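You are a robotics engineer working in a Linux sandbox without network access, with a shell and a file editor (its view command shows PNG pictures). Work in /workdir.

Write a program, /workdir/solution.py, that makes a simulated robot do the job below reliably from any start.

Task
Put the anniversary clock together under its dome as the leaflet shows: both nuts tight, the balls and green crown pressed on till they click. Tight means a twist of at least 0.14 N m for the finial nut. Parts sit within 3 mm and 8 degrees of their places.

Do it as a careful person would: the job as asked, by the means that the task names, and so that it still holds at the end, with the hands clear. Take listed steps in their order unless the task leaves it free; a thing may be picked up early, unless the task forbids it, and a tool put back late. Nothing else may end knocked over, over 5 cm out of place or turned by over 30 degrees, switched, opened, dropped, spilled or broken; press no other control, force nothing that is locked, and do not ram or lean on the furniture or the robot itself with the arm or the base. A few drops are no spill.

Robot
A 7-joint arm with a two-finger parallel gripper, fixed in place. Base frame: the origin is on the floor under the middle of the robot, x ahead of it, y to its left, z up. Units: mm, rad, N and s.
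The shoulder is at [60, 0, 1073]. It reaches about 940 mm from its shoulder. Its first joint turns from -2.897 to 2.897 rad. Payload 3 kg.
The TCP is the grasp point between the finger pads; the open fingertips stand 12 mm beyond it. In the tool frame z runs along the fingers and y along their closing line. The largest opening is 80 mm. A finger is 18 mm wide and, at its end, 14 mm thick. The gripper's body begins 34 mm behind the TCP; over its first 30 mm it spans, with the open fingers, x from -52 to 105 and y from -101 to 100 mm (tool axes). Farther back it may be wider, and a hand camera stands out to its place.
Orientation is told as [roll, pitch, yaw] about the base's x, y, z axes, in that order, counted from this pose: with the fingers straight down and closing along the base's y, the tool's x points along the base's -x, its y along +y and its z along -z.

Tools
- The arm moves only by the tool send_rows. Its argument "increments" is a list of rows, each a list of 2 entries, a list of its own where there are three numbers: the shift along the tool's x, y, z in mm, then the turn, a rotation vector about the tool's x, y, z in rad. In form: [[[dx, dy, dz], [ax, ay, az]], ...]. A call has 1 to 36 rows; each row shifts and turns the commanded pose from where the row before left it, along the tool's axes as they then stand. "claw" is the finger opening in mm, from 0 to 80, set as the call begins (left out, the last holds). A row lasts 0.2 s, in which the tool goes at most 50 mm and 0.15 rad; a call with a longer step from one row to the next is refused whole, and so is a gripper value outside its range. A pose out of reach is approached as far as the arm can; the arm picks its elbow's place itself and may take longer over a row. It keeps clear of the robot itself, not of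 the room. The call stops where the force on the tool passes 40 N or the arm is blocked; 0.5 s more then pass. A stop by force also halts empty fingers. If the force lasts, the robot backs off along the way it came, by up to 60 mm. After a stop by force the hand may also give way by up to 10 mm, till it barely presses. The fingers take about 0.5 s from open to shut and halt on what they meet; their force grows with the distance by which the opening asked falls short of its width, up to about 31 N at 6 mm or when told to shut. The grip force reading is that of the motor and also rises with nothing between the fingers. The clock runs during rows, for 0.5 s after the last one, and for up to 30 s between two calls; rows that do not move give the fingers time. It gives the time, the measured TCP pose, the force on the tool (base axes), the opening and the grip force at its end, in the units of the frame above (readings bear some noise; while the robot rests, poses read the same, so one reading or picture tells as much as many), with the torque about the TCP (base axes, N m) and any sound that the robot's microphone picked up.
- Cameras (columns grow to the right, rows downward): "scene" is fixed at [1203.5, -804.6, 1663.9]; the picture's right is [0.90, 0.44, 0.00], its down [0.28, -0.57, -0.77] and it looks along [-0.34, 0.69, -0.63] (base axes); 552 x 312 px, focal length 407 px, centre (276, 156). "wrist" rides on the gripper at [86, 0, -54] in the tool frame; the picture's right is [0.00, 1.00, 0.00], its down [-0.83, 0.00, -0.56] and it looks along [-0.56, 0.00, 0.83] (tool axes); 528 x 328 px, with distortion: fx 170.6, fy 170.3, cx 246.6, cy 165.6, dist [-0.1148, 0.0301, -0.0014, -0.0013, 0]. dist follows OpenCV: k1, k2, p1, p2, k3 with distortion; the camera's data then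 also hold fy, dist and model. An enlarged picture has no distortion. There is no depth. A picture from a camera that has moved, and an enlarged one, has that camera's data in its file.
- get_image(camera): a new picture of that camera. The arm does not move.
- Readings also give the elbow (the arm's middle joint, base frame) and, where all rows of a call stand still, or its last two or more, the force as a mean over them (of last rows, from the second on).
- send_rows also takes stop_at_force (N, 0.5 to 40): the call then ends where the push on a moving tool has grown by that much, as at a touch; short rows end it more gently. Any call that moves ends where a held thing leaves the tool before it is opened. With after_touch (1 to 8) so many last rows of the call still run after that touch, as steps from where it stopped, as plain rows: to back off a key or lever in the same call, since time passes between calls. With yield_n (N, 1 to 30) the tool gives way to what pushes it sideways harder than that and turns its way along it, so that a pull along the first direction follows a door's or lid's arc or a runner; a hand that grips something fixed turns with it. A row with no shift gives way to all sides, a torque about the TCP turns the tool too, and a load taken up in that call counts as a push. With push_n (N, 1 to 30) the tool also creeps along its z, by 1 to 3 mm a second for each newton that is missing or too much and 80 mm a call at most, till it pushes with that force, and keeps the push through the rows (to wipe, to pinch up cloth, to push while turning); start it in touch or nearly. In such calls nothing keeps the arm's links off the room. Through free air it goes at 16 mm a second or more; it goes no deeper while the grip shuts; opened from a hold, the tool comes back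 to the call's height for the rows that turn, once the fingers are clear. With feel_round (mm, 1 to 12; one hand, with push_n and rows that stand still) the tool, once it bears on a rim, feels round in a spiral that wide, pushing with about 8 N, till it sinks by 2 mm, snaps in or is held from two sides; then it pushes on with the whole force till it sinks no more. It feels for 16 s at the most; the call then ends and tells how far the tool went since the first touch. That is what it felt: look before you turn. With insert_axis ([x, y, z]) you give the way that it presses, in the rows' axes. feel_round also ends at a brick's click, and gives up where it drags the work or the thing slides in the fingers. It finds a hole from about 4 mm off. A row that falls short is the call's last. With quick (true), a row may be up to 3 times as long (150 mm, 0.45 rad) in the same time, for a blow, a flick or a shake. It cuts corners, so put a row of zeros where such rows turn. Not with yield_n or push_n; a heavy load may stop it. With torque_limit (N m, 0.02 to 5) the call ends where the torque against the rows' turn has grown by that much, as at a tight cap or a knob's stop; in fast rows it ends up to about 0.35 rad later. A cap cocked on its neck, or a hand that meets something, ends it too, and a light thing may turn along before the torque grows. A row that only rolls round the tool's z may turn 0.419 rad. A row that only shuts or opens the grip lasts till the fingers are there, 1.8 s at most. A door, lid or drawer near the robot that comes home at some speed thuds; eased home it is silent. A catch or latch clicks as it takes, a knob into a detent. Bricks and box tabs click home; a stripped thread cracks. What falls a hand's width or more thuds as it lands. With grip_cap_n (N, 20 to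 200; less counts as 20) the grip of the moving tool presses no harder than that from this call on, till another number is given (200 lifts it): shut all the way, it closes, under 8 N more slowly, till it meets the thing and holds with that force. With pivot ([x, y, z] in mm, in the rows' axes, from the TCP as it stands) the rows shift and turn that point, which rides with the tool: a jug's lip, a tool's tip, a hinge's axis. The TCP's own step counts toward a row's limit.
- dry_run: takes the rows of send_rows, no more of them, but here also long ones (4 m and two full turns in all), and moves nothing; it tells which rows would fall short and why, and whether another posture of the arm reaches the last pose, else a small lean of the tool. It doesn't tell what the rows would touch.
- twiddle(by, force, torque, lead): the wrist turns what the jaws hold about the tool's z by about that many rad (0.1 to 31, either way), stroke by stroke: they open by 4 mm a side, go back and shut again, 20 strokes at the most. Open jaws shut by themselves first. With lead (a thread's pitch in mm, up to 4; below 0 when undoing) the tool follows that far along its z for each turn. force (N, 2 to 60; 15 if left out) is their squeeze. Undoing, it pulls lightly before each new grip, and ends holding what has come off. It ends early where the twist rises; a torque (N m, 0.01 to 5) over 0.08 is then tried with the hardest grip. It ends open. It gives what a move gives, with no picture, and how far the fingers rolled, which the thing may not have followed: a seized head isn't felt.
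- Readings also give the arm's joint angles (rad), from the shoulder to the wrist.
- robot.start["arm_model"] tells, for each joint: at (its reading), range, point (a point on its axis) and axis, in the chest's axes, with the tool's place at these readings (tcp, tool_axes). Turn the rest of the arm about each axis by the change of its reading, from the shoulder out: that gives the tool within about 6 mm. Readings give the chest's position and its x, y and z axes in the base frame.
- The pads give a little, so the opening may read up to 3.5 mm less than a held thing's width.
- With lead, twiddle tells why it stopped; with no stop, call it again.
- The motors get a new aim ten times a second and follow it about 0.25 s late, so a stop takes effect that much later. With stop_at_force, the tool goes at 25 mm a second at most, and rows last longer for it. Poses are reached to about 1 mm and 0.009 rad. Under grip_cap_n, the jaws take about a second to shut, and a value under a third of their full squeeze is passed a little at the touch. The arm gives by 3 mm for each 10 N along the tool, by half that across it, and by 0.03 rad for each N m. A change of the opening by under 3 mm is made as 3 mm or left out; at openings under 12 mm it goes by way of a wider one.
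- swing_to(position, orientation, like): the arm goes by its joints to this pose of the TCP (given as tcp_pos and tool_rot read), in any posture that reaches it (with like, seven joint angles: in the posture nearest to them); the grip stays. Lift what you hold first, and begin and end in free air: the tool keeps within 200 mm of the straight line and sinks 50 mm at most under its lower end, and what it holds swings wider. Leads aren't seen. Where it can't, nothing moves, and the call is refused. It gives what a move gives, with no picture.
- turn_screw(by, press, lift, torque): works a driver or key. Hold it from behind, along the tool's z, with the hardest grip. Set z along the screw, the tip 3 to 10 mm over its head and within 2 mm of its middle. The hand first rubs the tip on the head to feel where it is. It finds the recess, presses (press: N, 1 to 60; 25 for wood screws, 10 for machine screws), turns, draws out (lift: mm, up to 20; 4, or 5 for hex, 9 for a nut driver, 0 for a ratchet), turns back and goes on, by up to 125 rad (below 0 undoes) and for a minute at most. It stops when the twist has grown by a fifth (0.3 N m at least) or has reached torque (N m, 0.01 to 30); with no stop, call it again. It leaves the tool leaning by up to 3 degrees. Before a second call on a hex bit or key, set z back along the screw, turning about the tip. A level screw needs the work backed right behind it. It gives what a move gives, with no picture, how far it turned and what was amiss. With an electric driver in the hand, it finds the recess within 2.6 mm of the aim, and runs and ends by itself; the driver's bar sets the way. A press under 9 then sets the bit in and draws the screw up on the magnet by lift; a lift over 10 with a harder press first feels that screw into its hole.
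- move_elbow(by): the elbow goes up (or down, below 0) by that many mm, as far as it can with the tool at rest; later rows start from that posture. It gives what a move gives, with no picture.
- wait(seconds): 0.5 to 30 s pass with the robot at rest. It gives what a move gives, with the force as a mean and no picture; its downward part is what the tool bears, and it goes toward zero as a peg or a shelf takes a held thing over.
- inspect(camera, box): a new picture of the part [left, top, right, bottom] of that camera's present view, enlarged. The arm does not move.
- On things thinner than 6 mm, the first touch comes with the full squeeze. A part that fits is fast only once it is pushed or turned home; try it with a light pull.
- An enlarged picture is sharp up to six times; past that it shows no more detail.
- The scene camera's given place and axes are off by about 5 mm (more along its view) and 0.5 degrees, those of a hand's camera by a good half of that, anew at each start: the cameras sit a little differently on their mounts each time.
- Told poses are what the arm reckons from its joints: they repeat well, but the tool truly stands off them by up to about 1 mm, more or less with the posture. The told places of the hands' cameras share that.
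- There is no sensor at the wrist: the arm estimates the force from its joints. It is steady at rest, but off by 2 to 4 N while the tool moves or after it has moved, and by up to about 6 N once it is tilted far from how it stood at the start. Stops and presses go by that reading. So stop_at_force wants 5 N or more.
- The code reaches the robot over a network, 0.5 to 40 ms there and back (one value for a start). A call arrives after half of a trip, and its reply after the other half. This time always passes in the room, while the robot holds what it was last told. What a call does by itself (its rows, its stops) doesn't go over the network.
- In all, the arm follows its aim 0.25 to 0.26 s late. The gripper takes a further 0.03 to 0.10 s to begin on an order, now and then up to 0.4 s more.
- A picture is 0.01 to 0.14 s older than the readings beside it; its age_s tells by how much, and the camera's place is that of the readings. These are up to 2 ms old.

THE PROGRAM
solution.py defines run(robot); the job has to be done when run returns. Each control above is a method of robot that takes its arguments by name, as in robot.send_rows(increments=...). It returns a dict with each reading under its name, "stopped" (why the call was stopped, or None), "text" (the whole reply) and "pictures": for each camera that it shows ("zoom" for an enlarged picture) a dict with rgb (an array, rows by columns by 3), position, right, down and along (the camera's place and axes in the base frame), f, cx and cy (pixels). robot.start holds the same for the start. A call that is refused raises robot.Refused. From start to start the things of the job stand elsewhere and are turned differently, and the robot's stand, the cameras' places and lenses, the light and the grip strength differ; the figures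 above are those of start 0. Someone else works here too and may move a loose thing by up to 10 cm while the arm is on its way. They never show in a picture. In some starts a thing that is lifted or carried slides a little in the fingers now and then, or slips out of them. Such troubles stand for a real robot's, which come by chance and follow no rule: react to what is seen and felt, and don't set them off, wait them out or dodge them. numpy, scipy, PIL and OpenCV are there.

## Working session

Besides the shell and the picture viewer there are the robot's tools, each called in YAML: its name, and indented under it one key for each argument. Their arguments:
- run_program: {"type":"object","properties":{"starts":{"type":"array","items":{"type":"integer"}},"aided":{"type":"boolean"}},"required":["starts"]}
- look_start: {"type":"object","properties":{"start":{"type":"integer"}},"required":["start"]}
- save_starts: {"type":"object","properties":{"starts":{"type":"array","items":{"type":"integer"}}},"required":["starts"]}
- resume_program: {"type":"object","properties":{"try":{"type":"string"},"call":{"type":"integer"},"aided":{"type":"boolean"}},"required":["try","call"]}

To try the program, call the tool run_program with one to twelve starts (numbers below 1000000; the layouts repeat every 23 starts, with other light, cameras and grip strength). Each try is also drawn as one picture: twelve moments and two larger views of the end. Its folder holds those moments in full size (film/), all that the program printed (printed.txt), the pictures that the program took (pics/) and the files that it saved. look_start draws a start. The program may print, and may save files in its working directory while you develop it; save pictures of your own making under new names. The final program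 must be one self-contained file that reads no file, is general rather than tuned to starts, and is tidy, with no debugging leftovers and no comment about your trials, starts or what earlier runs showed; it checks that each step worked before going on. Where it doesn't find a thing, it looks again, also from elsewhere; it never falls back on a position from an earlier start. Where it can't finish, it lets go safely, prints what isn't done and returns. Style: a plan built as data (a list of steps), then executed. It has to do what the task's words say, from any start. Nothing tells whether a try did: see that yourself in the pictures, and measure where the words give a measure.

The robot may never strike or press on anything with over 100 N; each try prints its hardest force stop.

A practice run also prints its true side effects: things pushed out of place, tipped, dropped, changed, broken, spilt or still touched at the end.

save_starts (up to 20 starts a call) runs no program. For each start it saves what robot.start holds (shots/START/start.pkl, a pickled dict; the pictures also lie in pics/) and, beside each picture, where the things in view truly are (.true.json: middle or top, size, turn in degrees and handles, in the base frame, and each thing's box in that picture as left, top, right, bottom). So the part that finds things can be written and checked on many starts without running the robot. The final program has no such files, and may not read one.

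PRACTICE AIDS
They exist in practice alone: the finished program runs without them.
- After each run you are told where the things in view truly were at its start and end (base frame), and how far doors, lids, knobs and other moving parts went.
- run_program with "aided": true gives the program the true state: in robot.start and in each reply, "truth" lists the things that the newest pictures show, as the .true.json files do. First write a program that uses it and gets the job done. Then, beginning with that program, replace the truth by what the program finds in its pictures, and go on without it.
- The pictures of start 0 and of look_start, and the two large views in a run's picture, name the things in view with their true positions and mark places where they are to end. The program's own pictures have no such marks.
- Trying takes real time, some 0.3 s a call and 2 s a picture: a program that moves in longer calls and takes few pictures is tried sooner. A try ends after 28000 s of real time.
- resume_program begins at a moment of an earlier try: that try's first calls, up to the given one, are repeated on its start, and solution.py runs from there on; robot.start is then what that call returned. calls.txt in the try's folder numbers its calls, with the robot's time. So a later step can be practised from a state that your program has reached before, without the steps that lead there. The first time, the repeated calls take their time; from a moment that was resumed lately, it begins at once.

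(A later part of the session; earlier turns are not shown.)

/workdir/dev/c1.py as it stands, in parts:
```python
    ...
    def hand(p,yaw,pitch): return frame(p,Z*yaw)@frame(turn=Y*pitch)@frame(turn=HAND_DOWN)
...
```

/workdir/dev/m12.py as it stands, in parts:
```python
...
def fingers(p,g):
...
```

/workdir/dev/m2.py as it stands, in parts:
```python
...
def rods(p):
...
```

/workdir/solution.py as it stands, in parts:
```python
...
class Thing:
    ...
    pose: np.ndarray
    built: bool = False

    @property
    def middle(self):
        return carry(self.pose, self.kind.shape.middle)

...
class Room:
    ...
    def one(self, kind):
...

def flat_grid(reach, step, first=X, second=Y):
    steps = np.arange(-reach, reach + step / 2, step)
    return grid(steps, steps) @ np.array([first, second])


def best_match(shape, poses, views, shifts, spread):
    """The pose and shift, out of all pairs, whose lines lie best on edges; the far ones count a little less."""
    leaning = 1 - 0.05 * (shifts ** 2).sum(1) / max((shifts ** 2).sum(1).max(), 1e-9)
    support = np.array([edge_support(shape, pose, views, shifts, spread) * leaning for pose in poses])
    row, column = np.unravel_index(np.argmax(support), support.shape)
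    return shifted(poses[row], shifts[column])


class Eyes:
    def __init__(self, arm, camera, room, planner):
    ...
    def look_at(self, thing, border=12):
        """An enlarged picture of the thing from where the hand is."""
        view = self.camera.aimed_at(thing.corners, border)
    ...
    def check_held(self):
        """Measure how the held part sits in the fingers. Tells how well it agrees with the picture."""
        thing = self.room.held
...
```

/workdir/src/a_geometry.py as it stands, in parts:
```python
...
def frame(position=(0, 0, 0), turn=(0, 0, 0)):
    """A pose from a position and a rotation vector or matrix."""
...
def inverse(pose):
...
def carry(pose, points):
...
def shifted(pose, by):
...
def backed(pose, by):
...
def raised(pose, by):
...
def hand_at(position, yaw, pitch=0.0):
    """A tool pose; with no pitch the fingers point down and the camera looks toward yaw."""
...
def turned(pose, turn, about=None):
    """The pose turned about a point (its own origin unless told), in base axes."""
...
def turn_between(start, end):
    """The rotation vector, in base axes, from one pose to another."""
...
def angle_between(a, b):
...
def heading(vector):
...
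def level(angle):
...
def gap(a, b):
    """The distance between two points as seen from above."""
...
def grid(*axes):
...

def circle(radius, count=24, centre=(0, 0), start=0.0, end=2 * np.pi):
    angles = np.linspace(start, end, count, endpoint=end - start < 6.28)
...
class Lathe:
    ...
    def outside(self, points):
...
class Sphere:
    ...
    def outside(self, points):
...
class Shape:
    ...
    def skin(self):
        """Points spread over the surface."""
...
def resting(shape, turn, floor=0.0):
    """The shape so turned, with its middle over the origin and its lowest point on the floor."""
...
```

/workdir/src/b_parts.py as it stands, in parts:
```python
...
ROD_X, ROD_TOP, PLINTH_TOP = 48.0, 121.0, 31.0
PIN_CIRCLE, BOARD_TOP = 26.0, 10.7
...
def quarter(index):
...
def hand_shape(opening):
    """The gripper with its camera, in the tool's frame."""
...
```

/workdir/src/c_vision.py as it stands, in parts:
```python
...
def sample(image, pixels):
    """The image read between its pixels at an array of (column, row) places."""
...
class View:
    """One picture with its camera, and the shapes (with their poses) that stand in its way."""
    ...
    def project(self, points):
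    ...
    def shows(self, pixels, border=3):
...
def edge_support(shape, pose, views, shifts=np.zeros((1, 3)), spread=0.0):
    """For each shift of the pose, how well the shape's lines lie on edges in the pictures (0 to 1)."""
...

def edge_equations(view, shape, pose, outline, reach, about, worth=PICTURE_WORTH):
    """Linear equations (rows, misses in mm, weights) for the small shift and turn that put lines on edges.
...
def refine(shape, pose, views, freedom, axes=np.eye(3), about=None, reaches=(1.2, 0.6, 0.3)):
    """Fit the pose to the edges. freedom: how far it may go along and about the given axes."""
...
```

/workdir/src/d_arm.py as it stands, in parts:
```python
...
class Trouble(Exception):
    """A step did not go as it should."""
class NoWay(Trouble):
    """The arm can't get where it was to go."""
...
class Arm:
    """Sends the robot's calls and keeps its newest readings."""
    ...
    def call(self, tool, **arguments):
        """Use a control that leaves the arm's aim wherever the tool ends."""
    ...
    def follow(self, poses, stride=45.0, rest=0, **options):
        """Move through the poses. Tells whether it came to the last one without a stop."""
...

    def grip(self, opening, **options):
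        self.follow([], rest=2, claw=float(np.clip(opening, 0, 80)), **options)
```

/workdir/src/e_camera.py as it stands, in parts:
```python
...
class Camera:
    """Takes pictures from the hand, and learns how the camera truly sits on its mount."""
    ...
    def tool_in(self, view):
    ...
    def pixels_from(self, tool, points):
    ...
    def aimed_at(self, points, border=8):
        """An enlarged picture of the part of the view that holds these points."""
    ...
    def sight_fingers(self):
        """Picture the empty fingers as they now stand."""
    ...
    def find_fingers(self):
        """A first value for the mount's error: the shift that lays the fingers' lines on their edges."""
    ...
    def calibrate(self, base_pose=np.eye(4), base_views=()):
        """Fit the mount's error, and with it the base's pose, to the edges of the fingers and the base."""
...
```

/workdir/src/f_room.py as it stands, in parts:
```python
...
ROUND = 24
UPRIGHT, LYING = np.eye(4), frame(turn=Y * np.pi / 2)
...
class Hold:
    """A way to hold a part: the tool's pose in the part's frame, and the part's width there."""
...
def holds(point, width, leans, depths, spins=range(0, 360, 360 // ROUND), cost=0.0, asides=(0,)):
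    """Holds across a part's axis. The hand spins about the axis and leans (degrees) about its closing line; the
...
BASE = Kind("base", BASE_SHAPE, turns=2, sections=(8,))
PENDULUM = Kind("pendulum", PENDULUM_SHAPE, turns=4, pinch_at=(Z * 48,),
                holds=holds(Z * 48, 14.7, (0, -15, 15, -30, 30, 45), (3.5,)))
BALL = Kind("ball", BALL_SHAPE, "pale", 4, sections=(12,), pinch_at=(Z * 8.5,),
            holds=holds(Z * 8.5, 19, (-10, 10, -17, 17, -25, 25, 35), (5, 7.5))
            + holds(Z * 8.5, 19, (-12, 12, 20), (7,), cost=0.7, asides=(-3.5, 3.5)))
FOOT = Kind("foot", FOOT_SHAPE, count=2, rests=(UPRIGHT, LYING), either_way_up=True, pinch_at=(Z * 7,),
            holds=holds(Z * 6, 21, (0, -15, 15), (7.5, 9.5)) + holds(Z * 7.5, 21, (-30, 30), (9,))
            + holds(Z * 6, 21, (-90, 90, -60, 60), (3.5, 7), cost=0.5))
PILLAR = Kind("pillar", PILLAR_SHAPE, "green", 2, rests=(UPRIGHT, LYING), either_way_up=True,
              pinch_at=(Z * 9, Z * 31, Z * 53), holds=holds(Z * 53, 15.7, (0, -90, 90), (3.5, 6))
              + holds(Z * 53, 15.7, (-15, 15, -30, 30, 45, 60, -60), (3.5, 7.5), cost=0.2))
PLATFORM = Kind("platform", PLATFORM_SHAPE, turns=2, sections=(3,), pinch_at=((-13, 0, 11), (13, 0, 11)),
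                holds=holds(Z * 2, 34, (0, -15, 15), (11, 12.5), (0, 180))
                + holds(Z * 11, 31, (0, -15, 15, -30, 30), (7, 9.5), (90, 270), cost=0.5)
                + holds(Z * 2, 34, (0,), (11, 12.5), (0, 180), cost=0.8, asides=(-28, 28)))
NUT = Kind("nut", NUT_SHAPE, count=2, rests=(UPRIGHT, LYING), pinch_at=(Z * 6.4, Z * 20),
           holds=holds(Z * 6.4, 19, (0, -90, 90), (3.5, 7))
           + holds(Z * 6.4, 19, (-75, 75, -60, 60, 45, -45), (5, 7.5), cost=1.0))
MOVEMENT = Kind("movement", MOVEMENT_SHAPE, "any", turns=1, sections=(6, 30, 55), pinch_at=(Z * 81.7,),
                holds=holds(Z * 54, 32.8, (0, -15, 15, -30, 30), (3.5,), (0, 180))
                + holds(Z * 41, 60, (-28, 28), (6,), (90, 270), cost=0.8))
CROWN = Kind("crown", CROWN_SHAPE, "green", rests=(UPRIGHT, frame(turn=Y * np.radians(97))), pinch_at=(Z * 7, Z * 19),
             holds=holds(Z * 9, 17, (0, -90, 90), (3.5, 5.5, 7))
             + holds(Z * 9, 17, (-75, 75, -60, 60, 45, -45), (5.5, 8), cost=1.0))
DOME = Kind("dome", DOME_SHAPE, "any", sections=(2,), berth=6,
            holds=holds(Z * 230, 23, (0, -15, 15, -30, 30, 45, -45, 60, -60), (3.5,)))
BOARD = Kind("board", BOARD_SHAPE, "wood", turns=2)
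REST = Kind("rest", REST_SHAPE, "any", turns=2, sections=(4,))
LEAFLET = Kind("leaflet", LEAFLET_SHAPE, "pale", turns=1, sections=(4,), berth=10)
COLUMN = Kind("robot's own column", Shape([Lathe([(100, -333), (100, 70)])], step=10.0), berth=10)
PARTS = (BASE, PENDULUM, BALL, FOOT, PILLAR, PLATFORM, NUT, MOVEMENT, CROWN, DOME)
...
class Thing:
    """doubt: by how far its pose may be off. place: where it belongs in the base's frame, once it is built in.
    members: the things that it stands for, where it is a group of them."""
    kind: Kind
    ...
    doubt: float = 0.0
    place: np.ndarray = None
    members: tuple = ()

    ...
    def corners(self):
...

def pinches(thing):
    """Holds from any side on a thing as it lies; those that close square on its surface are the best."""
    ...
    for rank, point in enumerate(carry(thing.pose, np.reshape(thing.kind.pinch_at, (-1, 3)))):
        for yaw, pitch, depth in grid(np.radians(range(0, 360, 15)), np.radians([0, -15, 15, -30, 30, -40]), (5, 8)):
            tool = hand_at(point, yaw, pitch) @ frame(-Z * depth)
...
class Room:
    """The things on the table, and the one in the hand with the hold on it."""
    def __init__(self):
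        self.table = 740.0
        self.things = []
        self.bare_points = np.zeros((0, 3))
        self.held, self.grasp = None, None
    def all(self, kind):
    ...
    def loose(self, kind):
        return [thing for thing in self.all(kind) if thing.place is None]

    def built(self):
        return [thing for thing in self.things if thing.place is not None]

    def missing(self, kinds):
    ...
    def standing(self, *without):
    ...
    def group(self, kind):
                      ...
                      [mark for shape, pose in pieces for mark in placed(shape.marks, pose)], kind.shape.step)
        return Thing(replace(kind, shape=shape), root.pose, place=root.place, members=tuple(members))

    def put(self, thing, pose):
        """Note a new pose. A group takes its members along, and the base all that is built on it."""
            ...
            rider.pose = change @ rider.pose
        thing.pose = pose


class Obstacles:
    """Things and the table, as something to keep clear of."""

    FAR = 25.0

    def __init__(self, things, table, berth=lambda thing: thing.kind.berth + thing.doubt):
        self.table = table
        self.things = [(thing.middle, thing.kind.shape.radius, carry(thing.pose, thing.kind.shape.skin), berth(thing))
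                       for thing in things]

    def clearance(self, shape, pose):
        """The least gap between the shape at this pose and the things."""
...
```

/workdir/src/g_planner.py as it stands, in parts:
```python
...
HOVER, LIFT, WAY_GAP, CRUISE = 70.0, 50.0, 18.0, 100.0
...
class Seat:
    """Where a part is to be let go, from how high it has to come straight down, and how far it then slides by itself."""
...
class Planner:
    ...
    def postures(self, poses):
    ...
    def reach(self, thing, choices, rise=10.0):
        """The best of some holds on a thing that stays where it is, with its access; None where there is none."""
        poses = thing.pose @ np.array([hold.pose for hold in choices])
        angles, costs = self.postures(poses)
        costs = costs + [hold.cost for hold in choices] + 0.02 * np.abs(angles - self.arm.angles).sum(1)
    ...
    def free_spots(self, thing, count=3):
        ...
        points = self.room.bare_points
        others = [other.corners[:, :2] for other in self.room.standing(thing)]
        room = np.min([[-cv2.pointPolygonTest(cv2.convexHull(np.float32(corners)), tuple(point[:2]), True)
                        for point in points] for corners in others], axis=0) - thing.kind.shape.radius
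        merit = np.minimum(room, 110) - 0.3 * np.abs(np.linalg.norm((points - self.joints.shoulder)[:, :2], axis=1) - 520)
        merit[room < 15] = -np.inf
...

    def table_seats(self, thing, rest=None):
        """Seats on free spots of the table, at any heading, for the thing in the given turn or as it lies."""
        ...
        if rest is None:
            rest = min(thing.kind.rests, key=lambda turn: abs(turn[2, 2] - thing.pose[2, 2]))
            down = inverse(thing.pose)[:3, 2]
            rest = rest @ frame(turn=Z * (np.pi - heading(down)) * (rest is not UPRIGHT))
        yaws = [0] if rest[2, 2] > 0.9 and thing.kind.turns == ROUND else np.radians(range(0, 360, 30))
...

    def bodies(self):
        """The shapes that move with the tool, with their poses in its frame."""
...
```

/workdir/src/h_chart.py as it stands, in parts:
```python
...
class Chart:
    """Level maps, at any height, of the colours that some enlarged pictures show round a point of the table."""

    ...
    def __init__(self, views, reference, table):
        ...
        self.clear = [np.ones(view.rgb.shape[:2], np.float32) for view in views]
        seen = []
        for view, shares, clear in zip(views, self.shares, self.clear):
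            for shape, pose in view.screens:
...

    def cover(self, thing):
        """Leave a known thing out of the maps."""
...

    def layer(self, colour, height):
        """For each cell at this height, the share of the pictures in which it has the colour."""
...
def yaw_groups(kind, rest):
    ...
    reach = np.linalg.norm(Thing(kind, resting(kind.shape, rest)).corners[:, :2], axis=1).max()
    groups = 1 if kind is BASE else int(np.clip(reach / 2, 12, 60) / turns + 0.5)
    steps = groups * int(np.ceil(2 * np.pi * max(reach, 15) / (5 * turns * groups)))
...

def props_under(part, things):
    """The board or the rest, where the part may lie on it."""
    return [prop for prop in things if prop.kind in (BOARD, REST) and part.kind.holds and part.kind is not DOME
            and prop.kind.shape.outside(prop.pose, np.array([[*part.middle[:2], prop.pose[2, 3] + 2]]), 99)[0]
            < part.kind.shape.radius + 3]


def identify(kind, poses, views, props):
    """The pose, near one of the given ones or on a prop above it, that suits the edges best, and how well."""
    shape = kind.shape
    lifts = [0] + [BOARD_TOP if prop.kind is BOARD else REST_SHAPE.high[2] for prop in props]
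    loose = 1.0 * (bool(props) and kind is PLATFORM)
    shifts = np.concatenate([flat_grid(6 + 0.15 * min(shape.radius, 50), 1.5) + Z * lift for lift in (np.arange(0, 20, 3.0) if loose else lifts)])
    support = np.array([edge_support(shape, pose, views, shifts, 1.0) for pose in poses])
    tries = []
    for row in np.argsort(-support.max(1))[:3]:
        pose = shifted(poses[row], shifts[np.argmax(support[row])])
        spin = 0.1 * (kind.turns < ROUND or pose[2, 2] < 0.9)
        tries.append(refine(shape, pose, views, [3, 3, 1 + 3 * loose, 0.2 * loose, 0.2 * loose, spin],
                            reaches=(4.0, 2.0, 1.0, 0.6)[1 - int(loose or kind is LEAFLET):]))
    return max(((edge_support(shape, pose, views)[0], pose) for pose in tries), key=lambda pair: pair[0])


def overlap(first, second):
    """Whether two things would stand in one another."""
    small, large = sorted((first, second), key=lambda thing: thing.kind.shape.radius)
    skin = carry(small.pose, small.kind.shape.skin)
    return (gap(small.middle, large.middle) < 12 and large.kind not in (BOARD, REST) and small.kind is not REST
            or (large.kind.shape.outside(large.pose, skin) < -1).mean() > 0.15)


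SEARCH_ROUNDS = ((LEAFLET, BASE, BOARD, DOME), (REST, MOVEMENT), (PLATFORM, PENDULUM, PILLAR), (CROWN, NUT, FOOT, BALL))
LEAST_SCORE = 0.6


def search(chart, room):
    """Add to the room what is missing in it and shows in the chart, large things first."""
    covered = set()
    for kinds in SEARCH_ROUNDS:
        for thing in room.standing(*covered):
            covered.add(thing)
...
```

```bash
cd /workdir; python3 - <<'E'
p='src/f_room.py';s=open(p).read()
s=s.replace("np.radians([0, -15, 15, -30, 30, -40])","np.radians([0, -15, 15, -30, 30, 40])")
s=s.replace("sections=(4,), berth=10)","sections=(4,), berth=3)").replace('sections=(2,), berth=6','sections=(2,), berth=4')
s=s.replace('''    """doubt: by how far its pose may be off. place: where it belongs in the base's frame, once it is built in.
    members: the things that it stands for, where it is a group of them."""''','''    """doubt: by how far its pose may be off. built: it is on the clock. fast: nothing more is to be done to it.
    views: the pictures that it was last measured in. members: the things that it stands for, where it is a group."""''')
s=s.replace('''    place: np.ndarray = None
''','''    built: bool = False
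    fast: bool = False
    views: tuple = ()
''')
s=s.replace("if thing.place is None]","if not thing.built]").replace("if thing.place is not None]","if thing.built]").replace("root.pose, place=root.place, members","root.pose, built=True, members")
s=s.replace('''        self.things = []
        self.bare''','''        self.things, self.lost = [], []
        self.bare''')
s=s.replace('''        thing.pose = pose


class Obs''','''        thing.pose = pose

    def lose(self, thing):
        """Note that a thing is not where it was thought to be."""
        self.lost.append(thing)
        if thing in self.things:
            self.things.remove(thing)
        if thing is self.held:
            self.held = None


class Obs''')
s=s.replace('''def pinches(thing):''','''def distance_from(thing, points):
    """How far the points lie outside the thing's outline as seen from above."""
    outline = cv2.convexHull(np.float32(thing.corners[:, :2]))
    return -np.array([cv2.pointPolygonTest(outline, (float(x), float(y)), True) for x, y, _ in points])


def pinches(thing):''')
open(p,'w').write(s)
p='src/g_planner.py';s=open(p).read()
a=s.index('        others = [other.corners');b=s.index('        merit = np.min')
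s=s[:a]+'''        room = np.min([distance_from(other, points) for other in self.room.standing(thing)], axis=0) - thing.kind.shape.radius
'''+s[b:]
open(p,'w').write(s)

p='src/h_chart.py';s=open(p).read()
s=s.replace("groups = 1 if kind is BASE else int(","groups = int(")
a=s.index('def props_under(')
s=s[:a]+'''def props_under(part, things):
    """The board or the rest, where the part may lie on it."""
    return [prop for prop in things if prop.kind in (BOARD, REST) and part.kind.pinch_at
            and distance_from(prop, [part.middle])[0] < part.kind.shape.radius + 3]


def identify(kind, poses, views, props):
    """The pose, near one of the given ones or on a prop above it, that suits the edges best, and how well."""
    shape = kind.shape
    loose = 1.0 * (bool(props) and kind is PLATFORM)
    lifts = np.arange(0, 20, 3.0) if loose else [0] + [BOARD_TOP for prop in props if prop.kind is BOARD]
    shifts = np.concatenate([flat_grid(6 + 0.15 * min(shape.radius, 50), 1.5) + Z * lift for lift in lifts])
    support = np.array([edge_support(shape, pose, views, shifts, 1.0) for pose in poses])
    tries = []
    for row in np.argsort(-support.max(1))[:3]:
        pose = shifted(poses[row], shifts[np.argmax(support[row])])
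        spin = 0.1 * (kind.turns < ROUND or pose[2, 2] < 0.9)
        tries.append(refine(shape, pose, views, [3, 3, 4 * loose, 0.2 * loose, 0.2 * loose, spin],
                            reaches=(4.0, 2.0, 1.0, 0.6)[1 - int(loose or kind is LEAFLET):]))
    return max(((edge_support(shape, pose, views)[0], pose) for pose in tries), key=lambda pair: pair[0])


def candidates(chart, kind, room):
    """Things of this kind that the chart may show, each with a score from its colour and its edges."""
    found = []
    for fit, poses in chart.sites(kind, room.all(BOARD)):
        guess = Thing(kind, poses[0])
        views, sightings = chart.views_of(guess)
        support, pose = identify(kind, poses, views, props_under(guess, room.standing()))
        found.append((support * min(sightings, 2) / 2 + fit, Thing(kind, pose, doubt=4.0)))
    return found


def overlap(first, second):
    """Whether two things would stand in one another."""
    small, large = sorted((first, second), key=lambda thing: thing.kind.shape.radius)
    if gap(small.middle, large.middle) < 12 and not {small.kind, large.kind} & {BOARD, REST}:
        return True
    return (large.kind.shape.outside(large.pose, carry(small.pose, small.kind.shape.skin)) < -1).mean() > 0.15


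SEARCH_ROUNDS = ((LEAFLET, BASE, BOARD, DOME), (REST, MOVEMENT), (PLATFORM, PENDULUM, PILLAR), (CROWN, NUT, FOOT, BALL))


def search(chart, room, wanted, least):
    """Add to the room what it lacks of the wanted kinds and scores well enough in the chart, large things first."""
    for kinds in SEARCH_ROUNDS:
        chart.cover(room.standing())
        found = [entry for kind in room.missing(kinds) if kind in wanted for entry in candidates(chart, kind, room)]
        for score, thing in sorted(found, key=lambda entry: -entry[0]):
            if score > least and room.missing([thing.kind]) and not any(overlap(thing, other) for other in room.standing()):
                room.things.append(thing)
'''
a=s.index('    def cover(');b=s.index('    def layer(')
s=s[:a]+'''    def cover(self, things):
        """Leave known things out of the maps, but for those that others may show on or through."""
        for thing in things:
            if thing not in self.covered and thing.kind not in (BOARD, REST, DOME):
                self.covered.add(thing)
                for view, clear in zip(self.views, self.clear):
                    view.screens.append((thing.kind.shape, thing.pose))
                    self.blank(view, clear, thing.kind.shape, thing.pose)

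'''+s[b:]
s=s.replace("        seen = []\n","        self.covered, seen = set(), []\n")
open(p,'w').write(s)
p='src/a_geometry.py';s=open(p).read()
s=s.replace('def circle(','''def flat_grid(reach, step, first=X, second=Y):
    steps = np.arange(-reach, reach + step / 2, step)
    return grid(steps, steps) @ np.array([first, second])


def circle(''',1)
open(p,'w').write(s)
p='src/c_vision.py';s=open(p).read()
s=s.replace('def edge_equations(','''def best_match(shape, poses, views, shifts, spread):
    """The pose and shift, out of all pairs, whose lines lie best on edges; the far ones count a little less."""
    leaning = 1 - 0.05 * (shifts ** 2).sum(1) / max((shifts ** 2).sum(1).max(), 1e-9)
    support = np.array([edge_support(shape, pose, views, shifts, spread) * leaning for pose in poses])
    row, column = np.unravel_index(np.argmax(support), support.shape)
    return shifted(poses[row], shifts[column])


def edge_equations(''',1)
open(p,'w').write(s)
E
cat > src/i_eyes.py <<'E'


# ---------------------------------------------------------------------------
# Looking: over the whole table, and at single things from close by
# ---------------------------------------------------------------------------

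AGREES = 0.25
OVERVIEW_HEIGHT = 390.0
OVERVIEW_BOXES = [(left, top, left + 200, top + 124) for left in (47, 247) for top in (0, 120)]


class Eyes:
    def __init__(self, arm, camera, room, planner):
        self.arm, self.camera, self.room, self.planner = arm, camera, room, planner
        self.foot = np.array([*arm.joints.shoulder[:2], room.table])
        self.sector = self.table_sector(View(arm.robot.start["pictures"]["scene"]))

    def table_sector(self, view):
        """The first and last heading from the robot under which the table, the bluest thing there, lies in reach."""
        headings = np.radians(np.arange(-150, 151, 2))
        pixels = view.project(self.foot + np.arange(350, 901, 25)[:, None] * np.array([[level(way)] for way in headings]))
        blue = sample(view.tones, pixels)[..., 1] < np.percentile(view.tones[..., 1], 8) + 0.13
        found = headings[(blue & view.shows(pixels)).mean(1) > 0.25]
        return (found.min(), found.max()) if len(found) > 15 else (headings.min(), headings.max())

    def overlook(self, way, distance):
        self.planner.travel(hand_at(self.foot + level(way) * distance + Z * OVERVIEW_HEIGHT, way, 0.3))
        self.camera.take()

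    def chart(self, first, last, distance):
        """Picture the table from a row of high viewpoints between two headings."""
        ways = np.linspace(first, last, int(np.ceil((last - first) / 0.45)) + 1)
        views = []
        for way in ways if self.arm.angles[0] < ways.mean() else ways[::-1]:
            self.overlook(way, distance)
            views += [self.camera.take(box) for box in OVERVIEW_BOXES]
        return Chart(views, table_tones(views), self.room.table)

    def charts(self, near=None):
        """Charts from ever other viewpoints, the first round a given point, each with the score to ask for in it."""
        if near is not None:
            way = heading(near - self.foot)
            yield self.chart(way - 0.25, way + 0.25, np.clip(gap(near, self.foot) - 30, 400, 680)), 1.0
        for inset, distance in ((0.2, 585), (0.05, 690), (0.35, 450)):
            yield self.chart(self.sector[0] + inset, self.sector[1] - inset, distance), 0.65

    def survey(self):
        """Learn how the camera sits, and find everything on the table."""
        arm, camera, room = self.arm, self.camera, self.room
        arm.follow([raised(arm.pose, max(room.table + OVERVIEW_HEIGHT - arm.pose[2, 3], 0))])
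        self.overlook(np.mean(self.sector), 585)
        for opening in (24, 80):
            arm.grip(opening)
            camera.sight_fingers()
        camera.find_fingers()
        camera.calibrate()
        wanted = sum(SEARCH_ROUNDS, ())
        for chart, least in self.charts():
            search(chart, room, wanted, least)
            room.bare_points = max(room.bare_points, chart.bare_points(), key=len)
            if not room.missing(wanted):
                break
        if room.missing(PARTS):
            raise Trouble("not found: " + ", ".join(kind.name for kind in room.missing(PARTS)))
        base = room.all(BASE)[0]
        views = [self.look_at(base) for _ in self.tour(base, 3, 260)]
        base.pose = camera.calibrate(self.locate(base, views, 8, [2, 2, 2, 0, 0, 0.1]), views)
        base.built, base.fast, base.doubt = True, True, 0.0
        for thing in room.standing(base):
            thing.pose = raised(thing.pose, base.pose[2, 3] - room.table)
        room.table = base.pose[2, 3]

    def find_again(self, thing):
        """Search for a lost thing, first where it last was."""
        room = self.room
        for chart, least in self.charts(thing.middle):
            if thing.members:
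                clock = room.group(BASE)
                chart.cover(room.standing(*room.built()))
                score, found = max(candidates(chart, clock.kind, room) or [(0, None)], key=lambda entry: entry[0])
                if score > least:
                    twins = [found.pose @ quarter(k) for k in (0, 2)]
                    room.put(clock, min(twins, key=lambda pose: angle_between(pose[:3, 0], clock.pose[:3, 0])))
                    return
            else:
                search(chart, room, [thing.kind], least)
                if not room.missing([thing.kind]):
                    return
        raise Trouble(f"the {thing.kind.name} can't be found")

    def tour(self, thing, count, distance=None, **options):
        """Take the hand to some viewpoints on the thing, pausing at each."""
        viewpoints = self.planner.viewpoints(thing, distance or 150 + 1.2 * thing.kind.shape.radius, **options)
        for pose, angles in itertools.islice(viewpoints, count + 4):
            try:
                self.planner.travel(pose, angles)
            except NoWay:
                continue
            yield pose
            count -= 1
            if not count:
                return

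    def look_at(self, thing, border=12):
        """An enlarged picture of the thing from where the hand is."""
        view = self.camera.aimed_at(thing.corners, border)
        if self.room.held:
            self.room.held.pose = self.camera.tool_in(view) @ inverse(self.room.grasp.pose)
        view.screens += [(other.kind.shape, other.pose) for other in self.room.things
                         if other is not thing and other not in thing.members and other.kind is not DOME]
        return view

    def in_sight(self, thing):
        points = carry(thing.pose, thing.kind.shape.skin[::5])
        return self.camera.lens.shows(self.camera.pixels_from(self.arm.pose, points)).mean() > (
            0.2 if thing.kind is LEAFLET else 0.6)

    def neighbours(self, thing):
        """The loose things that the hand comes near when it takes this one."""
        return [other for other in self.room.standing(thing, *self.room.built())
                if distance_from(other, [thing.middle])[0] < (125 if other.kind.shape.high[2] > 40 else 45)]

    def locate(self, thing, views, reach, freedom=None):
        """The pose near its present one in which a standing thing suits the pictures best."""
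        shape, pose = thing.kind.shape, thing.pose
        spin = 0.1 * (thing.kind.turns < ROUND or thing.tilt > 0.1)
        if freedom is None and thing.kind is PLATFORM and props_under(thing, self.room.things):
            freedom = [2, 2, 2, 0.05, 0.05, spin]
        spins = np.array([0, -1, 1, -2, 2, -3, 3]) * 1.3 / shape.radius if spin else [0]
        pose = best_match(shape, [turned(pose, Z * spin, thing.middle) for spin in spins], views, flat_grid(reach, 0.5), 0.4)
        return refine(shape, pose, views, freedom or [2, 2, 0.2, 0, 0, spin])

    def measure(self, thing, viewpoints=0):
        """Measure a thing and its neighbours from some new viewpoints, or add the view from here to the last ones."""
        watched = {other: [] for other in [thing] + self.neighbours(thing)}
        for _ in self.tour(thing, viewpoints) if viewpoints else [None]:
            for other, views in watched.items():
                if other is thing or self.in_sight(other):
                    views.append(self.look_at(other))
        if not watched[thing]:
            raise NoWay(f"there is no view of the {thing.kind.name}")
        gone = [other for other, views in watched.items() if views and not self.update(other, views, not viewpoints)]
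        for other in gone:
            self.room.lose(other)
        if gone:
            raise Trouble(f"the {gone[0].kind.name} is not where it was")

    def update(self, thing, views, adding):
        """Note the pose that the pictures give. Tells whether they show the thing there."""
        shape = thing.kind.shape
        views = [view for view in views if len(view.outline(shape, thing.pose)[0]) > 25]
        if not views:
            return True
        every = (*thing.views, *views) if adding else tuple(views)
        pose = self.locate(thing, every, 2 if adding and thing.views else 8)
        if edge_support(shape, pose, views[-1:])[0] < AGREES:
            return False
        self.room.put(thing, pose)
        thing.views, thing.doubt = every, min(thing.doubt, 0.5 if len(every) > 1 else 2.0)
        return True

    def check_held(self):
        """Measure how the held part sits in the fingers."""
        thing = self.room.held
        thing.pose = self.arm.pose @ inverse(self.room.grasp.pose)
        view = self.look_at(thing, 20)
        shape, tool = thing.kind.shape, self.camera.tool_in(view)
        pads, swing = carry(tool, Z * 3.5), 1.0 * (thing.kind is not BALL)
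        steps = np.arange(-6, 7) * min(1.2 / shape.radius, 0.06) if swing else [0]
        pose = best_match(shape, [turned(thing.pose, tool[:3, 1] * step, pads) for step in steps], [view],
                          flat_grid(6, 0.5, tool[:3, 0], tool[:3, 2]), 0.3)
        pose = refine(shape, pose, [view], [1.5, 0.2, 1.5, 0.01 * swing, 0.05 * swing, 0.01 * swing], tool[:3, :3], pads)
        if edge_support(shape, pose, [view])[0] < AGREES:
            raise Trouble(f"the {thing.kind.name} does not sit in the fingers as it should")
        thing.pose, self.room.grasp = pose, Hold(inverse(pose) @ tool, self.room.grasp.width)

    def height_over(self, part, highest=12.0):
        """How far above its noted pose a built-in part shows. Raises where it doesn't show there at all."""
        shape, views = part.kind.shape, [self.look_at(part, 20)]
        shifts = grid(*[np.arange(-1, 1.1, 0.5)] * 2, np.arange(-3, highest + 0.1, 0.5))
        for _ in itertools.chain([None], self.tour(part, 2)):
            views += [] if _ is None else [self.look_at(part, 20)]
            pose = best_match(shape, [part.pose], views[-2:], shifts, 0.3)
            height = pose[2, 3] - part.pose[2, 3]
            support = edge_support(shape, pose, views[-2:])[0]
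            if support > AGREES and (abs(height) < 1.6 or len(views) > 2):
                return height
        self.room.lose(part)
        raise Trouble(f"the {part.kind.name} is not on the clock")
E
cat > src/j_worker.py <<'E'


# ---------------------------------------------------------------------------
# Handling the parts
# ---------------------------------------------------------------------------

TOUCH = 8.0
DEAR = 3.2
NUDGES = [(0, 0, 0), (0, 0, 0), 1.5 * X, -1.5 * X, 1.5 * Y, -1.5 * Y]
NUT_SEAT, NUT_TURNS, NUT_PITCH = 109.6, 6.0, 1.0


@dataclass
class Fitting:
    """How a kind of part goes on. places: in the carrier's frame. travel: the way down its pin or rod.
    catch: how far short of its place it may be let go. slides: how far it may be left to slide down a rod."""
    kind: Kind
    places: list
    travel: float
    catch: float
    finish: object
    carrier: Kind = BASE
    slides: tuple = (0,)


class Worker:
    def __init__(self, robot):
        self.arm, self.room = Arm(robot), Room()
        self.camera = Camera(robot, self.arm)
        self.planner = Planner(self.arm, self.camera, self.room)
        self.eyes = Eyes(self.arm, self.camera, self.room, self.planner)
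        self.clicks_before = 0

    # ----- taking and letting go -----

    def close_on(self, thing, hold, access):
        """Bring the fingers from the hover pose to a hold, and shut them."""
        arm, goal = self.arm, thing.pose @ hold.pose
        arm.follow([backed(goal, 25)], 20)
        goal = arm.trimmed(goal, backed(goal, 25))
        arm.follow([goal], 4, stop_at_force=TOUCH)
        if np.linalg.norm(arm.pose[:3, 3] - goal[:3, 3]) < 3:
            arm.grip(0)
            if arm.opening > max(hold.width - 6, 1.5) and arm.opening < hold.width + 3:
                return
            arm.grip(access.opening)
        arm.follow([backed(arm.aim, HOVER)], 15)
        raise Trouble(f"the fingers did not get hold of the {thing.kind.name}")

    def approach(self, access):
        """Go to the hover pose of an access, with the fingers ready for it."""
        self.arm.grip(access.opening)
        self.planner.travel(backed(access.pose, HOVER), access.angles)

    def take(self, thing, move):
        arm, room = self.arm, self.room
        self.approach(move.take)
        self.eyes.measure(thing)
        self.close_on(thing, move.hold, move.take)
        room.held, room.grasp = thing, move.hold
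        thing.built, thing.views = False, ()
        arm.follow([raised(arm.aim, LIFT)], 12)
        self.check_grip()

    def check_grip(self):
        """Raise where the held thing has left the fingers."""
        thing = self.room.held
        if self.arm.opening < max(self.room.grasp.width - 8, 1.5):
            thing.pose = self.arm.pose @ inverse(self.room.grasp.pose)
            self.room.lose(thing)
            raise Trouble(f"the {thing.kind.name} slipped out of the fingers")

    def lower(self, goal, travel, beyond=1.0):
        """Lower the held part, slowly where it may meet something. Tells how far above the goal it came to rest."""
        arm, above = self.arm, raised(goal, travel + 4)
        arm.follow([above], 8, stop_at_force=TOUCH)
        aim = arm.trimmed(goal, above, inverse(self.room.grasp.pose)[:3, 3])
        for height, stride in ((travel + 4, 2), (travel - 7, 1.5), (12, 5), (-beyond, 1.5)):
            if arm.reply["stopped"]:
                break
            if -beyond <= height <= travel + 4 and (stride < 5 or travel > 25):
                arm.follow([raised(aim, height)], stride, stop_at_force=TOUCH)
        self.check_grip()
        return arm.pose[2, 3] - goal[2, 3]

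    def let_go(self, opening):
        self.arm.grip(opening)
        self.room.held = None
        self.arm.follow([backed(self.arm.aim, HOVER)], 12)

    def put_down(self, move):
        """Stand the held thing on the table."""
        thing = self.room.held
        goal = move.seat.pose @ self.room.grasp.pose
        self.planner.travel(raised(goal, 40), move.put.angles)
        self.check_grip()
        self.lower(goal, 4, 2.0)
        self.let_go(move.put.opening)
        thing.pose, thing.doubt = move.seat.pose, 4.0

    def put_aside(self, thing):
        """Move a loose thing to a free spot from where it is easier to take."""
        move = self.planner.move(thing, self.planner.table_seats(thing), thing.kind.holds + pinches(thing))
        if move is not None:
            self.take(thing, move)
            self.put_down(move)
        return move is not None

    def empty_hand(self):
        """Put down whatever is in the hand."""
        thing = self.room.held
        if thing is not None:
            self.check_grip()
            thing.pose = self.arm.pose @ inverse(self.room.grasp.pose)
            for rest in thing.kind.rests:
                seats = self.planner.table_seats(thing, rest, inverse(self.room.grasp.pose))
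                move = self.planner.move(thing, seats, [self.room.grasp])
                if move is not None:
                    return self.put_down(move)
            raise NoWay(f"there is no place to put the {thing.kind.name} down")

    def regain(self):
        """After a trouble: free the hand, and find what is lost."""
        self.empty_hand()
        while self.room.lost:
            self.arm.grip(80)
            self.eyes.find_again(self.room.lost[0])
            self.room.lost.pop(0)

    # ----- building parts in -----

    def free_seats(self, fitting):
        carrier = self.room.all(fitting.carrier)[0]
        taken = [thing.pose[:3, 3] for thing in self.room.all(fitting.kind) if thing.built]
        poses = [carrier.pose @ place for place in fitting.places]
        return [Seat(raised(pose, slide), fitting.travel - slide, slide / 40, slide) for pose in poses
                for slide in fitting.slides if all(gap(pose[:3, 3], point) > 12 for point in taken)]

    def best_move(self, part, seats):
        """The best move of a part to a seat. One that is the same at both ends is noted with the better end up."""
        poses = [part.pose]
        if part.kind.either_way_up and part.tilt > 1:
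            poses.append(part.pose @ frame(2 * part.kind.shape.middle, Y * np.pi))
        best, best_pose = None, part.pose
        for part.pose in poses:
            move = self.planner.move(part, seats, part.kind.holds)
            if move is not None and (best is None or move.cost < best.cost):
                best, best_pose = move, part.pose
        part.pose = best_pose
        return best

    def measured(self, kind):
        """The base or the pendulum with all that is fixed to it, newly measured."""
        group = self.room.group(kind)
        self.eyes.measure(group, 2)
        return group

    def fetch(self, kind, seats):
        """Take a part of this kind in a hold that suits one of the seats."""
        parts = self.room.loose(kind)
        moves = [self.best_move(part, seats) if len(parts) > 1 else None for part in parts]
        part = parts[np.argmin([move.cost if move else np.inf for move in moves])]
        self.eyes.measure(part, 2)
        move = self.best_move(part, seats)
        if (move is None or move.cost - move.seat.cost > DEAR) and self.put_aside(part):
            self.eyes.measure(part, 2)
            move = self.best_move(part, seats)
        if move is None:
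            raise NoWay(f"there is no way to bring the {kind.name} to its place")
        self.take(part, move)
        self.eyes.check_held()
        return part, self.planner.move(part, seats, [self.room.grasp]) or move

    def bring(self, fitting):
        """Fetch a part and leave it on its pin or rod."""
        arm, room = self.arm, self.room
        carrier = self.measured(fitting.carrier)
        if fitting.kind is BALL:
            carrier = self.offer_pin(fitting, carrier)
        part, move = self.fetch(fitting.kind, self.free_seats(fitting))
        seat, place = move.seat, inverse(carrier.pose) @ move.seat.pose
        self.planner.travel(raised(seat.pose @ room.grasp.pose, seat.travel + 35), move.put.angles)
        self.clicks_before = arm.clicks
        for nudge in NUDGES[:2 if part.kind is BALL else None]:
            self.check_grip()
            self.eyes.check_held()
            self.eyes.measure(carrier)
            goal = shifted(carrier.pose @ place @ room.grasp.pose, nudge)
            if self.lower(goal, seat.travel) < fitting.catch:
                self.let_go(move.put.opening)
                part.pose, part.built, part.doubt = raised(carrier.pose @ place, -seat.slide), True, 0.0
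                return part
            arm.follow([raised(goal, seat.travel + 35)], 8)
        raise Trouble(f"the {part.kind.name} does not go on")

    def assemble(self, fitting):
        waiting = [part for part in self.room.all(fitting.kind) if part.built and not part.fast]
        part = waiting[0] if waiting else self.bring(fitting)
        fitting.finish(self, part)
        part.fast = True

    def see_seated(self, part):
        """Check by eye that a part has gone all the way down."""
        if self.eyes.height_over(part) > 2.5:
            raise Trouble(f"the {part.kind.name} stands too high")

    def press_home(self, part):
        """Push on the top of a part with the shut fingertips till it clicks."""
        arm = self.arm
        self.eyes.height_over(part)
        if arm.clicks > self.clicks_before:
            return
        top = Z * (part.kind.shape.high[2] + 6)
        found = self.planner.reach(part, holds(top, 0, (0, -8, 8, -15, 15), (12,)))
        if found is None:
            raise NoWay(f"there is no way to press on the {part.kind.name}")
        goal = part.pose @ found[0].pose
        self.approach(found[1])
        arm.follow([goal], 8, stop_at_force=TOUCH)
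        idle = arm.force[2]
        for _ in range(22):
            arm.follow([raised(arm.aim, -1.0)], rest=1)
            if arm.clicks > self.clicks_before or arm.force[2] - idle > 31 or arm.reply["stopped"]:
                break
        arm.follow([raised(goal, 4), backed(goal, HOVER)], 10)
        if arm.clicks == self.clicks_before:
            raise Trouble(f"the {part.kind.name} did not click")

    def screw_down(self, nut):
        """Run a nut down its rod from above, and draw it tight."""
        arm, room = self.arm, self.room
        nut.pose = raised(nut.pose, self.eyes.height_over(nut, 4))
        found = self.planner.reach(nut, holds(Z * 6.4, 19, (0,), (7,)))
        if found is None:
            raise NoWay("there is no way to turn the nut")
        hold, access = found
        self.approach(access)
        self.close_on(nut, hold, access)
        rolled, tight = 0.0, False
        while not tight and rolled < 2 * np.pi * (NUT_TURNS + 3):
            reply = arm.call("twiddle", by=25 if rolled < 10 else 31, force=15, torque=0.2, lead=NUT_PITCH)
            rolled += abs(reply["fingers rolled"])
            tight = "torque" in str(reply["stopped"])
        arm.grip(access.opening)
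        arm.follow([raised(arm.aim, HOVER)], 12)
        nut.pose = raised(nut.pose, room.table + NUT_SEAT - nut.pose[2, 3])
        self.measured(BASE)
        self.see_seated(nut)
        if not tight:
            raise Trouble("the nut is not tight")

    # ----- the pendulum's turn -----

    def pendulum_yaw(self):
        base, pendulum = self.room.all(BASE)[0], self.room.all(PENDULUM)[0]
        return heading((inverse(base.pose) @ pendulum.pose)[:3, 0])

    def turn_pendulum(self, pendulum, angle):
        """Turn the pendulum on its pin by its head, with the hand's width passing between the rods."""
        arm, room, planner = self.arm, self.room, self.planner
        head = room.all(PENDULUM)[0]
        choices = holds(Z * 48, 14.7, (0, -12, 12), (6,), np.degrees(np.array([0, np.pi]) - self.pendulum_yaw() - angle / 2))
        ways = [[turned(head.pose @ hold.pose, Z * share * angle, head.pose[:3, 3]) for share in np.linspace(0, 1, 7)]
                for hold in choices]
        others = planner.obstacles(*pendulum.members)
        for hold, way, cost in zip(choices, ways, planner.postures(np.array(ways))[1].max(1)):
            hold.cost = cost + 10 * max(3 - min(others.clearance(hand_shape(28), pose) for pose in way), 0)
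        found = planner.reach(head, [hold for hold in choices if hold.cost < 20])
        if found is None:
            raise NoWay("there is no way to turn the pendulum")
        hold, access = found
        self.approach(access)
        self.eyes.measure(pendulum)
        self.close_on(head, hold, access)
        start = arm.aim
        arm.follow([turned(start, Z * share * angle, head.pose[:3, 3]) for share in np.linspace(0, 1, 16)[1:]], 25, rest=2)
        room.put(pendulum, turned(pendulum.pose, Z * turn_between(start, arm.aim)[2]))
        self.let_go(access.opening)
        return self.measured(PENDULUM)

    def offer_pin(self, fitting, pendulum):
        """Turn the pendulum till a bare pin stands where the hand gets at it between the rods."""
        def offered(angle):
            seats = [turned(seat.pose, Z * angle, pendulum.pose[:3, 3]) for seat in self.free_seats(fitting)]
            return any(self.planner.reach(Thing(BALL, pose), BALL.holds) for pose in seats)

        for _ in range(3):
            if offered(0):
                break
            askew = (self.pendulum_yaw() + np.pi / 4) % (np.pi / 2) - np.pi / 4
            pendulum = self.turn_pendulum(pendulum, (np.pi / 2 if offered(np.pi / 2) else -np.pi / 2) - askew)
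        return pendulum

    def square_pendulum(self):
        """Leave the pendulum's arms along and across the line of the rods."""
        self.measured(BASE)
        pendulum = self.measured(PENDULUM)
        for _ in range(3):
            askew = (self.pendulum_yaw() + np.pi / 4) % (np.pi / 2) - np.pi / 4
            if abs(askew) < np.radians(3):
                return
            pendulum = self.turn_pendulum(pendulum, -askew)
        raise Trouble("the pendulum stands askew")

    # ----- before and after -----

    def survey(self):
        self.eyes.survey()

    def make_room(self, fittings):
        """Move aside the parts that the growing clock would shut in."""
        room, clock = self.room, []
        for index, fitting in enumerate(fittings):
            gone = [thing for earlier in fittings[:index] for thing in room.loose(earlier.kind)]
            for part in room.loose(fitting.kind):
                if clock and distance_from(room.all(BASE)[0], [part.middle])[0] < 130:
                    present, room.things = room.things, room.standing(*gone) + clock
                    shut_in = self.planner.reach(part, part.kind.holds, LIFT) is None
                    room.things = present
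                    if shut_in:
                        self.eyes.measure(part, 2)
                        self.put_aside(part)
            clock += [Thing(fitting.kind, room.all(BASE)[0].pose @ place) for place in fitting.places]

    def stand_clear(self):
        self.arm.grip(80)
        self.eyes.overlook(self.arm.angles[0], 450)

    def give_up(self):
        """Let go of what is in the hand as safely as can be, and draw back."""
        try:
            self.empty_hand()
            self.stand_clear()
        except Trouble as trouble:
            print(f"could not stand clear: {trouble}")
E
cat > src/y_plan.py <<'E'


# ---------------------------------------------------------------------------
# The plan, in the leaflet's order
# ---------------------------------------------------------------------------

ATTEMPTS = 6


def on_rods(height):
    return [frame((side * ROD_X, 0, height)) for side in (-1, 1)]


FIT_PENDULUM = Fitting(PENDULUM, [frame(Z * 34.7)], 25.3, 8, Worker.see_seated)
FIT_BALL = Fitting(BALL, [quarter(k) @ frame((PIN_CIRCLE, 0, 4.9)) for k in range(4)], 9.4, 4.5, Worker.press_home, PENDULUM)
FIT_FOOT = Fitting(FOOT, on_rods(PLINTH_TOP), 90, 15, Worker.see_seated, slides=(0, 25, 47, 60))
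FIT_PILLAR = Fitting(PILLAR, on_rods(43), 78, 15, Worker.see_seated, slides=(0, 25, 50))
FIT_PLATFORM = Fitting(PLATFORM, [frame(Z * 105)], 16, 6, Worker.see_seated)
FIT_NUT = Fitting(NUT, on_rods(116), 5, 2.3, Worker.screw_down)
FIT_MOVEMENT = Fitting(MOVEMENT, [frame(Z * 109.6) @ quarter(k) for k in (0, 2)], 9.5, 4, Worker.see_seated)
FIT_CROWN = Fitting(CROWN, [frame(Z * 183.6)], 8.2, 4, Worker.press_home)
FIT_DOME = Fitting(DOME, [frame(Z * 22)], 195, 3, Worker.see_seated)

PLAN = [
    ("find the parts", Worker.survey),
    ("make room round the base", Worker.make_room, [FIT_FOOT, FIT_PILLAR, FIT_PLATFORM, FIT_NUT, FIT_MOVEMENT, FIT_CROWN]),
    ("put the pendulum on the centre pin", Worker.assemble, FIT_PENDULUM),
    *[(f"press ball {number} onto the pendulum", Worker.assemble, FIT_BALL) for number in (1, 2, 3, 4)],
    ("square the pendulum", Worker.square_pendulum),
    *[(f"put foot {number} on its rod", Worker.assemble, FIT_FOOT) for number in (1, 2)],
    *[(f"put pillar {number} on its rod", Worker.assemble, FIT_PILLAR) for number in (1, 2)],
    ("lay the platform on the pillars", Worker.assemble, FIT_PLATFORM),
    *[(f"screw nut {number} tight", Worker.assemble, FIT_NUT) for number in (1, 2)],
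    ("stand the movement on the platform", Worker.assemble, FIT_MOVEMENT),
    ("press the crown onto the movement", Worker.assemble, FIT_CROWN),
    ("set the dome over the clock", Worker.assemble, FIT_DOME),
    ("stand clear", Worker.stand_clear),
]


def carry_out(worker, name, action, *arguments):
    """Do one step, trying again after a trouble. Tells whether it is done."""
    for _ in range(ATTEMPTS):
        try:
            worker.regain()
            action(worker, *arguments)
            print(f"done: {name}")
            return True
        except Trouble as trouble:
            print(f"trouble ({name}): {trouble}")
    return False


def run(robot):
    worker = Worker(robot)
    for index, step in enumerate(PLAN):
        if not carry_out(worker, *step):
            worker.give_up()
            print("not done: " + "; ".join(name for name, *_ in PLAN[index:]))
            return
E
python3 - <<'E'
p='/workdir/src/d_arm.py';s=open(p).read()
s=s.replace('''    def grip(self''','''    def trimmed(self, goal, here, point=np.zeros(3)):
        """The goal, shifted so as to make up for what a point of the tool now misses its place in another pose by."""
        miss = carry(here, point) - carry(self.pose, point)
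        return shifted(goal, np.clip(miss, -2, 2))

    def grip(self''')
open(p,'w').write(s)
p='/workdir/src/g_planner.py';s=open(p).read()
a=s.index('    def table_seats');b=s.index('    def bodies')
s=s[:a]+'''    def table_seats(self, thing, rest):
        """Seats at any heading on free spots of the table, for the thing in one of its resting turns.
        A lying thing keeps the side down that is down now, or else the one away from the hand."""
        down = -thing.pose[2, :3] if thing is not self.room.held else self.room.grasp.pose[:3, 2]
        turn = rest if rest is UPRIGHT else rest @ frame(turn=-Z * heading(down))
        yaws = [0] if rest is UPRIGHT and thing.kind.turns == ROUND else np.radians(range(0, 360, 30))
        return [Seat(shifted(resting(thing.kind.shape, frame(turn=Z * yaw) @ turn), spot), 0.0, 0.1 * rank)
                for rank, spot in enumerate(self.free_spots(thing)) for yaw in yaws]

'''+s[b:]
s=s.replace('''        poses = thing.pose @ np.array([hold.pose for hold in choices])
        angles, costs''','''        poses = thing.pose @ np.reshape([hold.pose for hold in choices], (-1, 4, 4))
        angles, costs''')
open(p,'w').write(s)
p='/workdir/src/j_worker.py';s=open(p).read()
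s=s.replace('''        move = self.planner.move(thing, self.planner.table_seats(thing), thing.kind.holds + pinches(thing))
''','''        rest = min(thing.kind.rests, key=lambda turn: abs(turn[2, 2] - thing.pose[2, 2]))
        move = self.planner.move(thing, self.planner.table_seats(thing, rest), thing.kind.holds + pinches(thing))
''').replace("self.planner.table_seats(thing, rest, inverse(self.room.grasp.pose))","self.planner.table_seats(thing, rest)")
open(p,'w').write(s)
E
grep -rh "rolled" runs/02[0-3]*/printed.txt runs/02[0-3]*/trace.txt runs/01[5-9]*/trace.txt 2>/dev/null | head -5 | cut -c1-600; grep -n "rolled" dev/*.py | head
```

```text
tw 333.1 [574.2, 150.8, 868.6] [-0.005, 0.002, -0.093] [-1.1, 0.0, -0.3] [-0.23, -0.17, -0.01] 29.5 None {'mean force': [-0.96, -0.06, -0.17], 'fingers rolled': 3.142, 'strokes': 3}
tw 349.8 [575.3, 150.5, 868.4] [-0.002, 0.007, -0.087] [-1.0, 0.1, -1.4] [-0.16, 0.19, -0.01] 29.4 None {'mean force': [-1.21, -0.16, -1.53], 'fingers rolled': 3.142, 'strokes': 3}
tw 366.5 [574.5, 150.1, 868.6] [-0.004, 0.012, -0.094] [1.4, -0.3, -2.1] [-0.18, 0.06, -0.13] 29.2 None {'mean force': [1.21, -0.21, -2.09], 'fingers rolled': 3.142, 'strokes': 3}
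tw 426.1 [573.0, 149.3, 865.6] [-0.014, 0.007, -2.208] [0.0, -0.6, -1.5] [-0.1, 0.01, -0.07] 29.2 None {'mean force': [0.1, -0.44, -1.45], 'fingers rolled': 17.802, 'strokes': 7}
fingers rolled: 17.802
```

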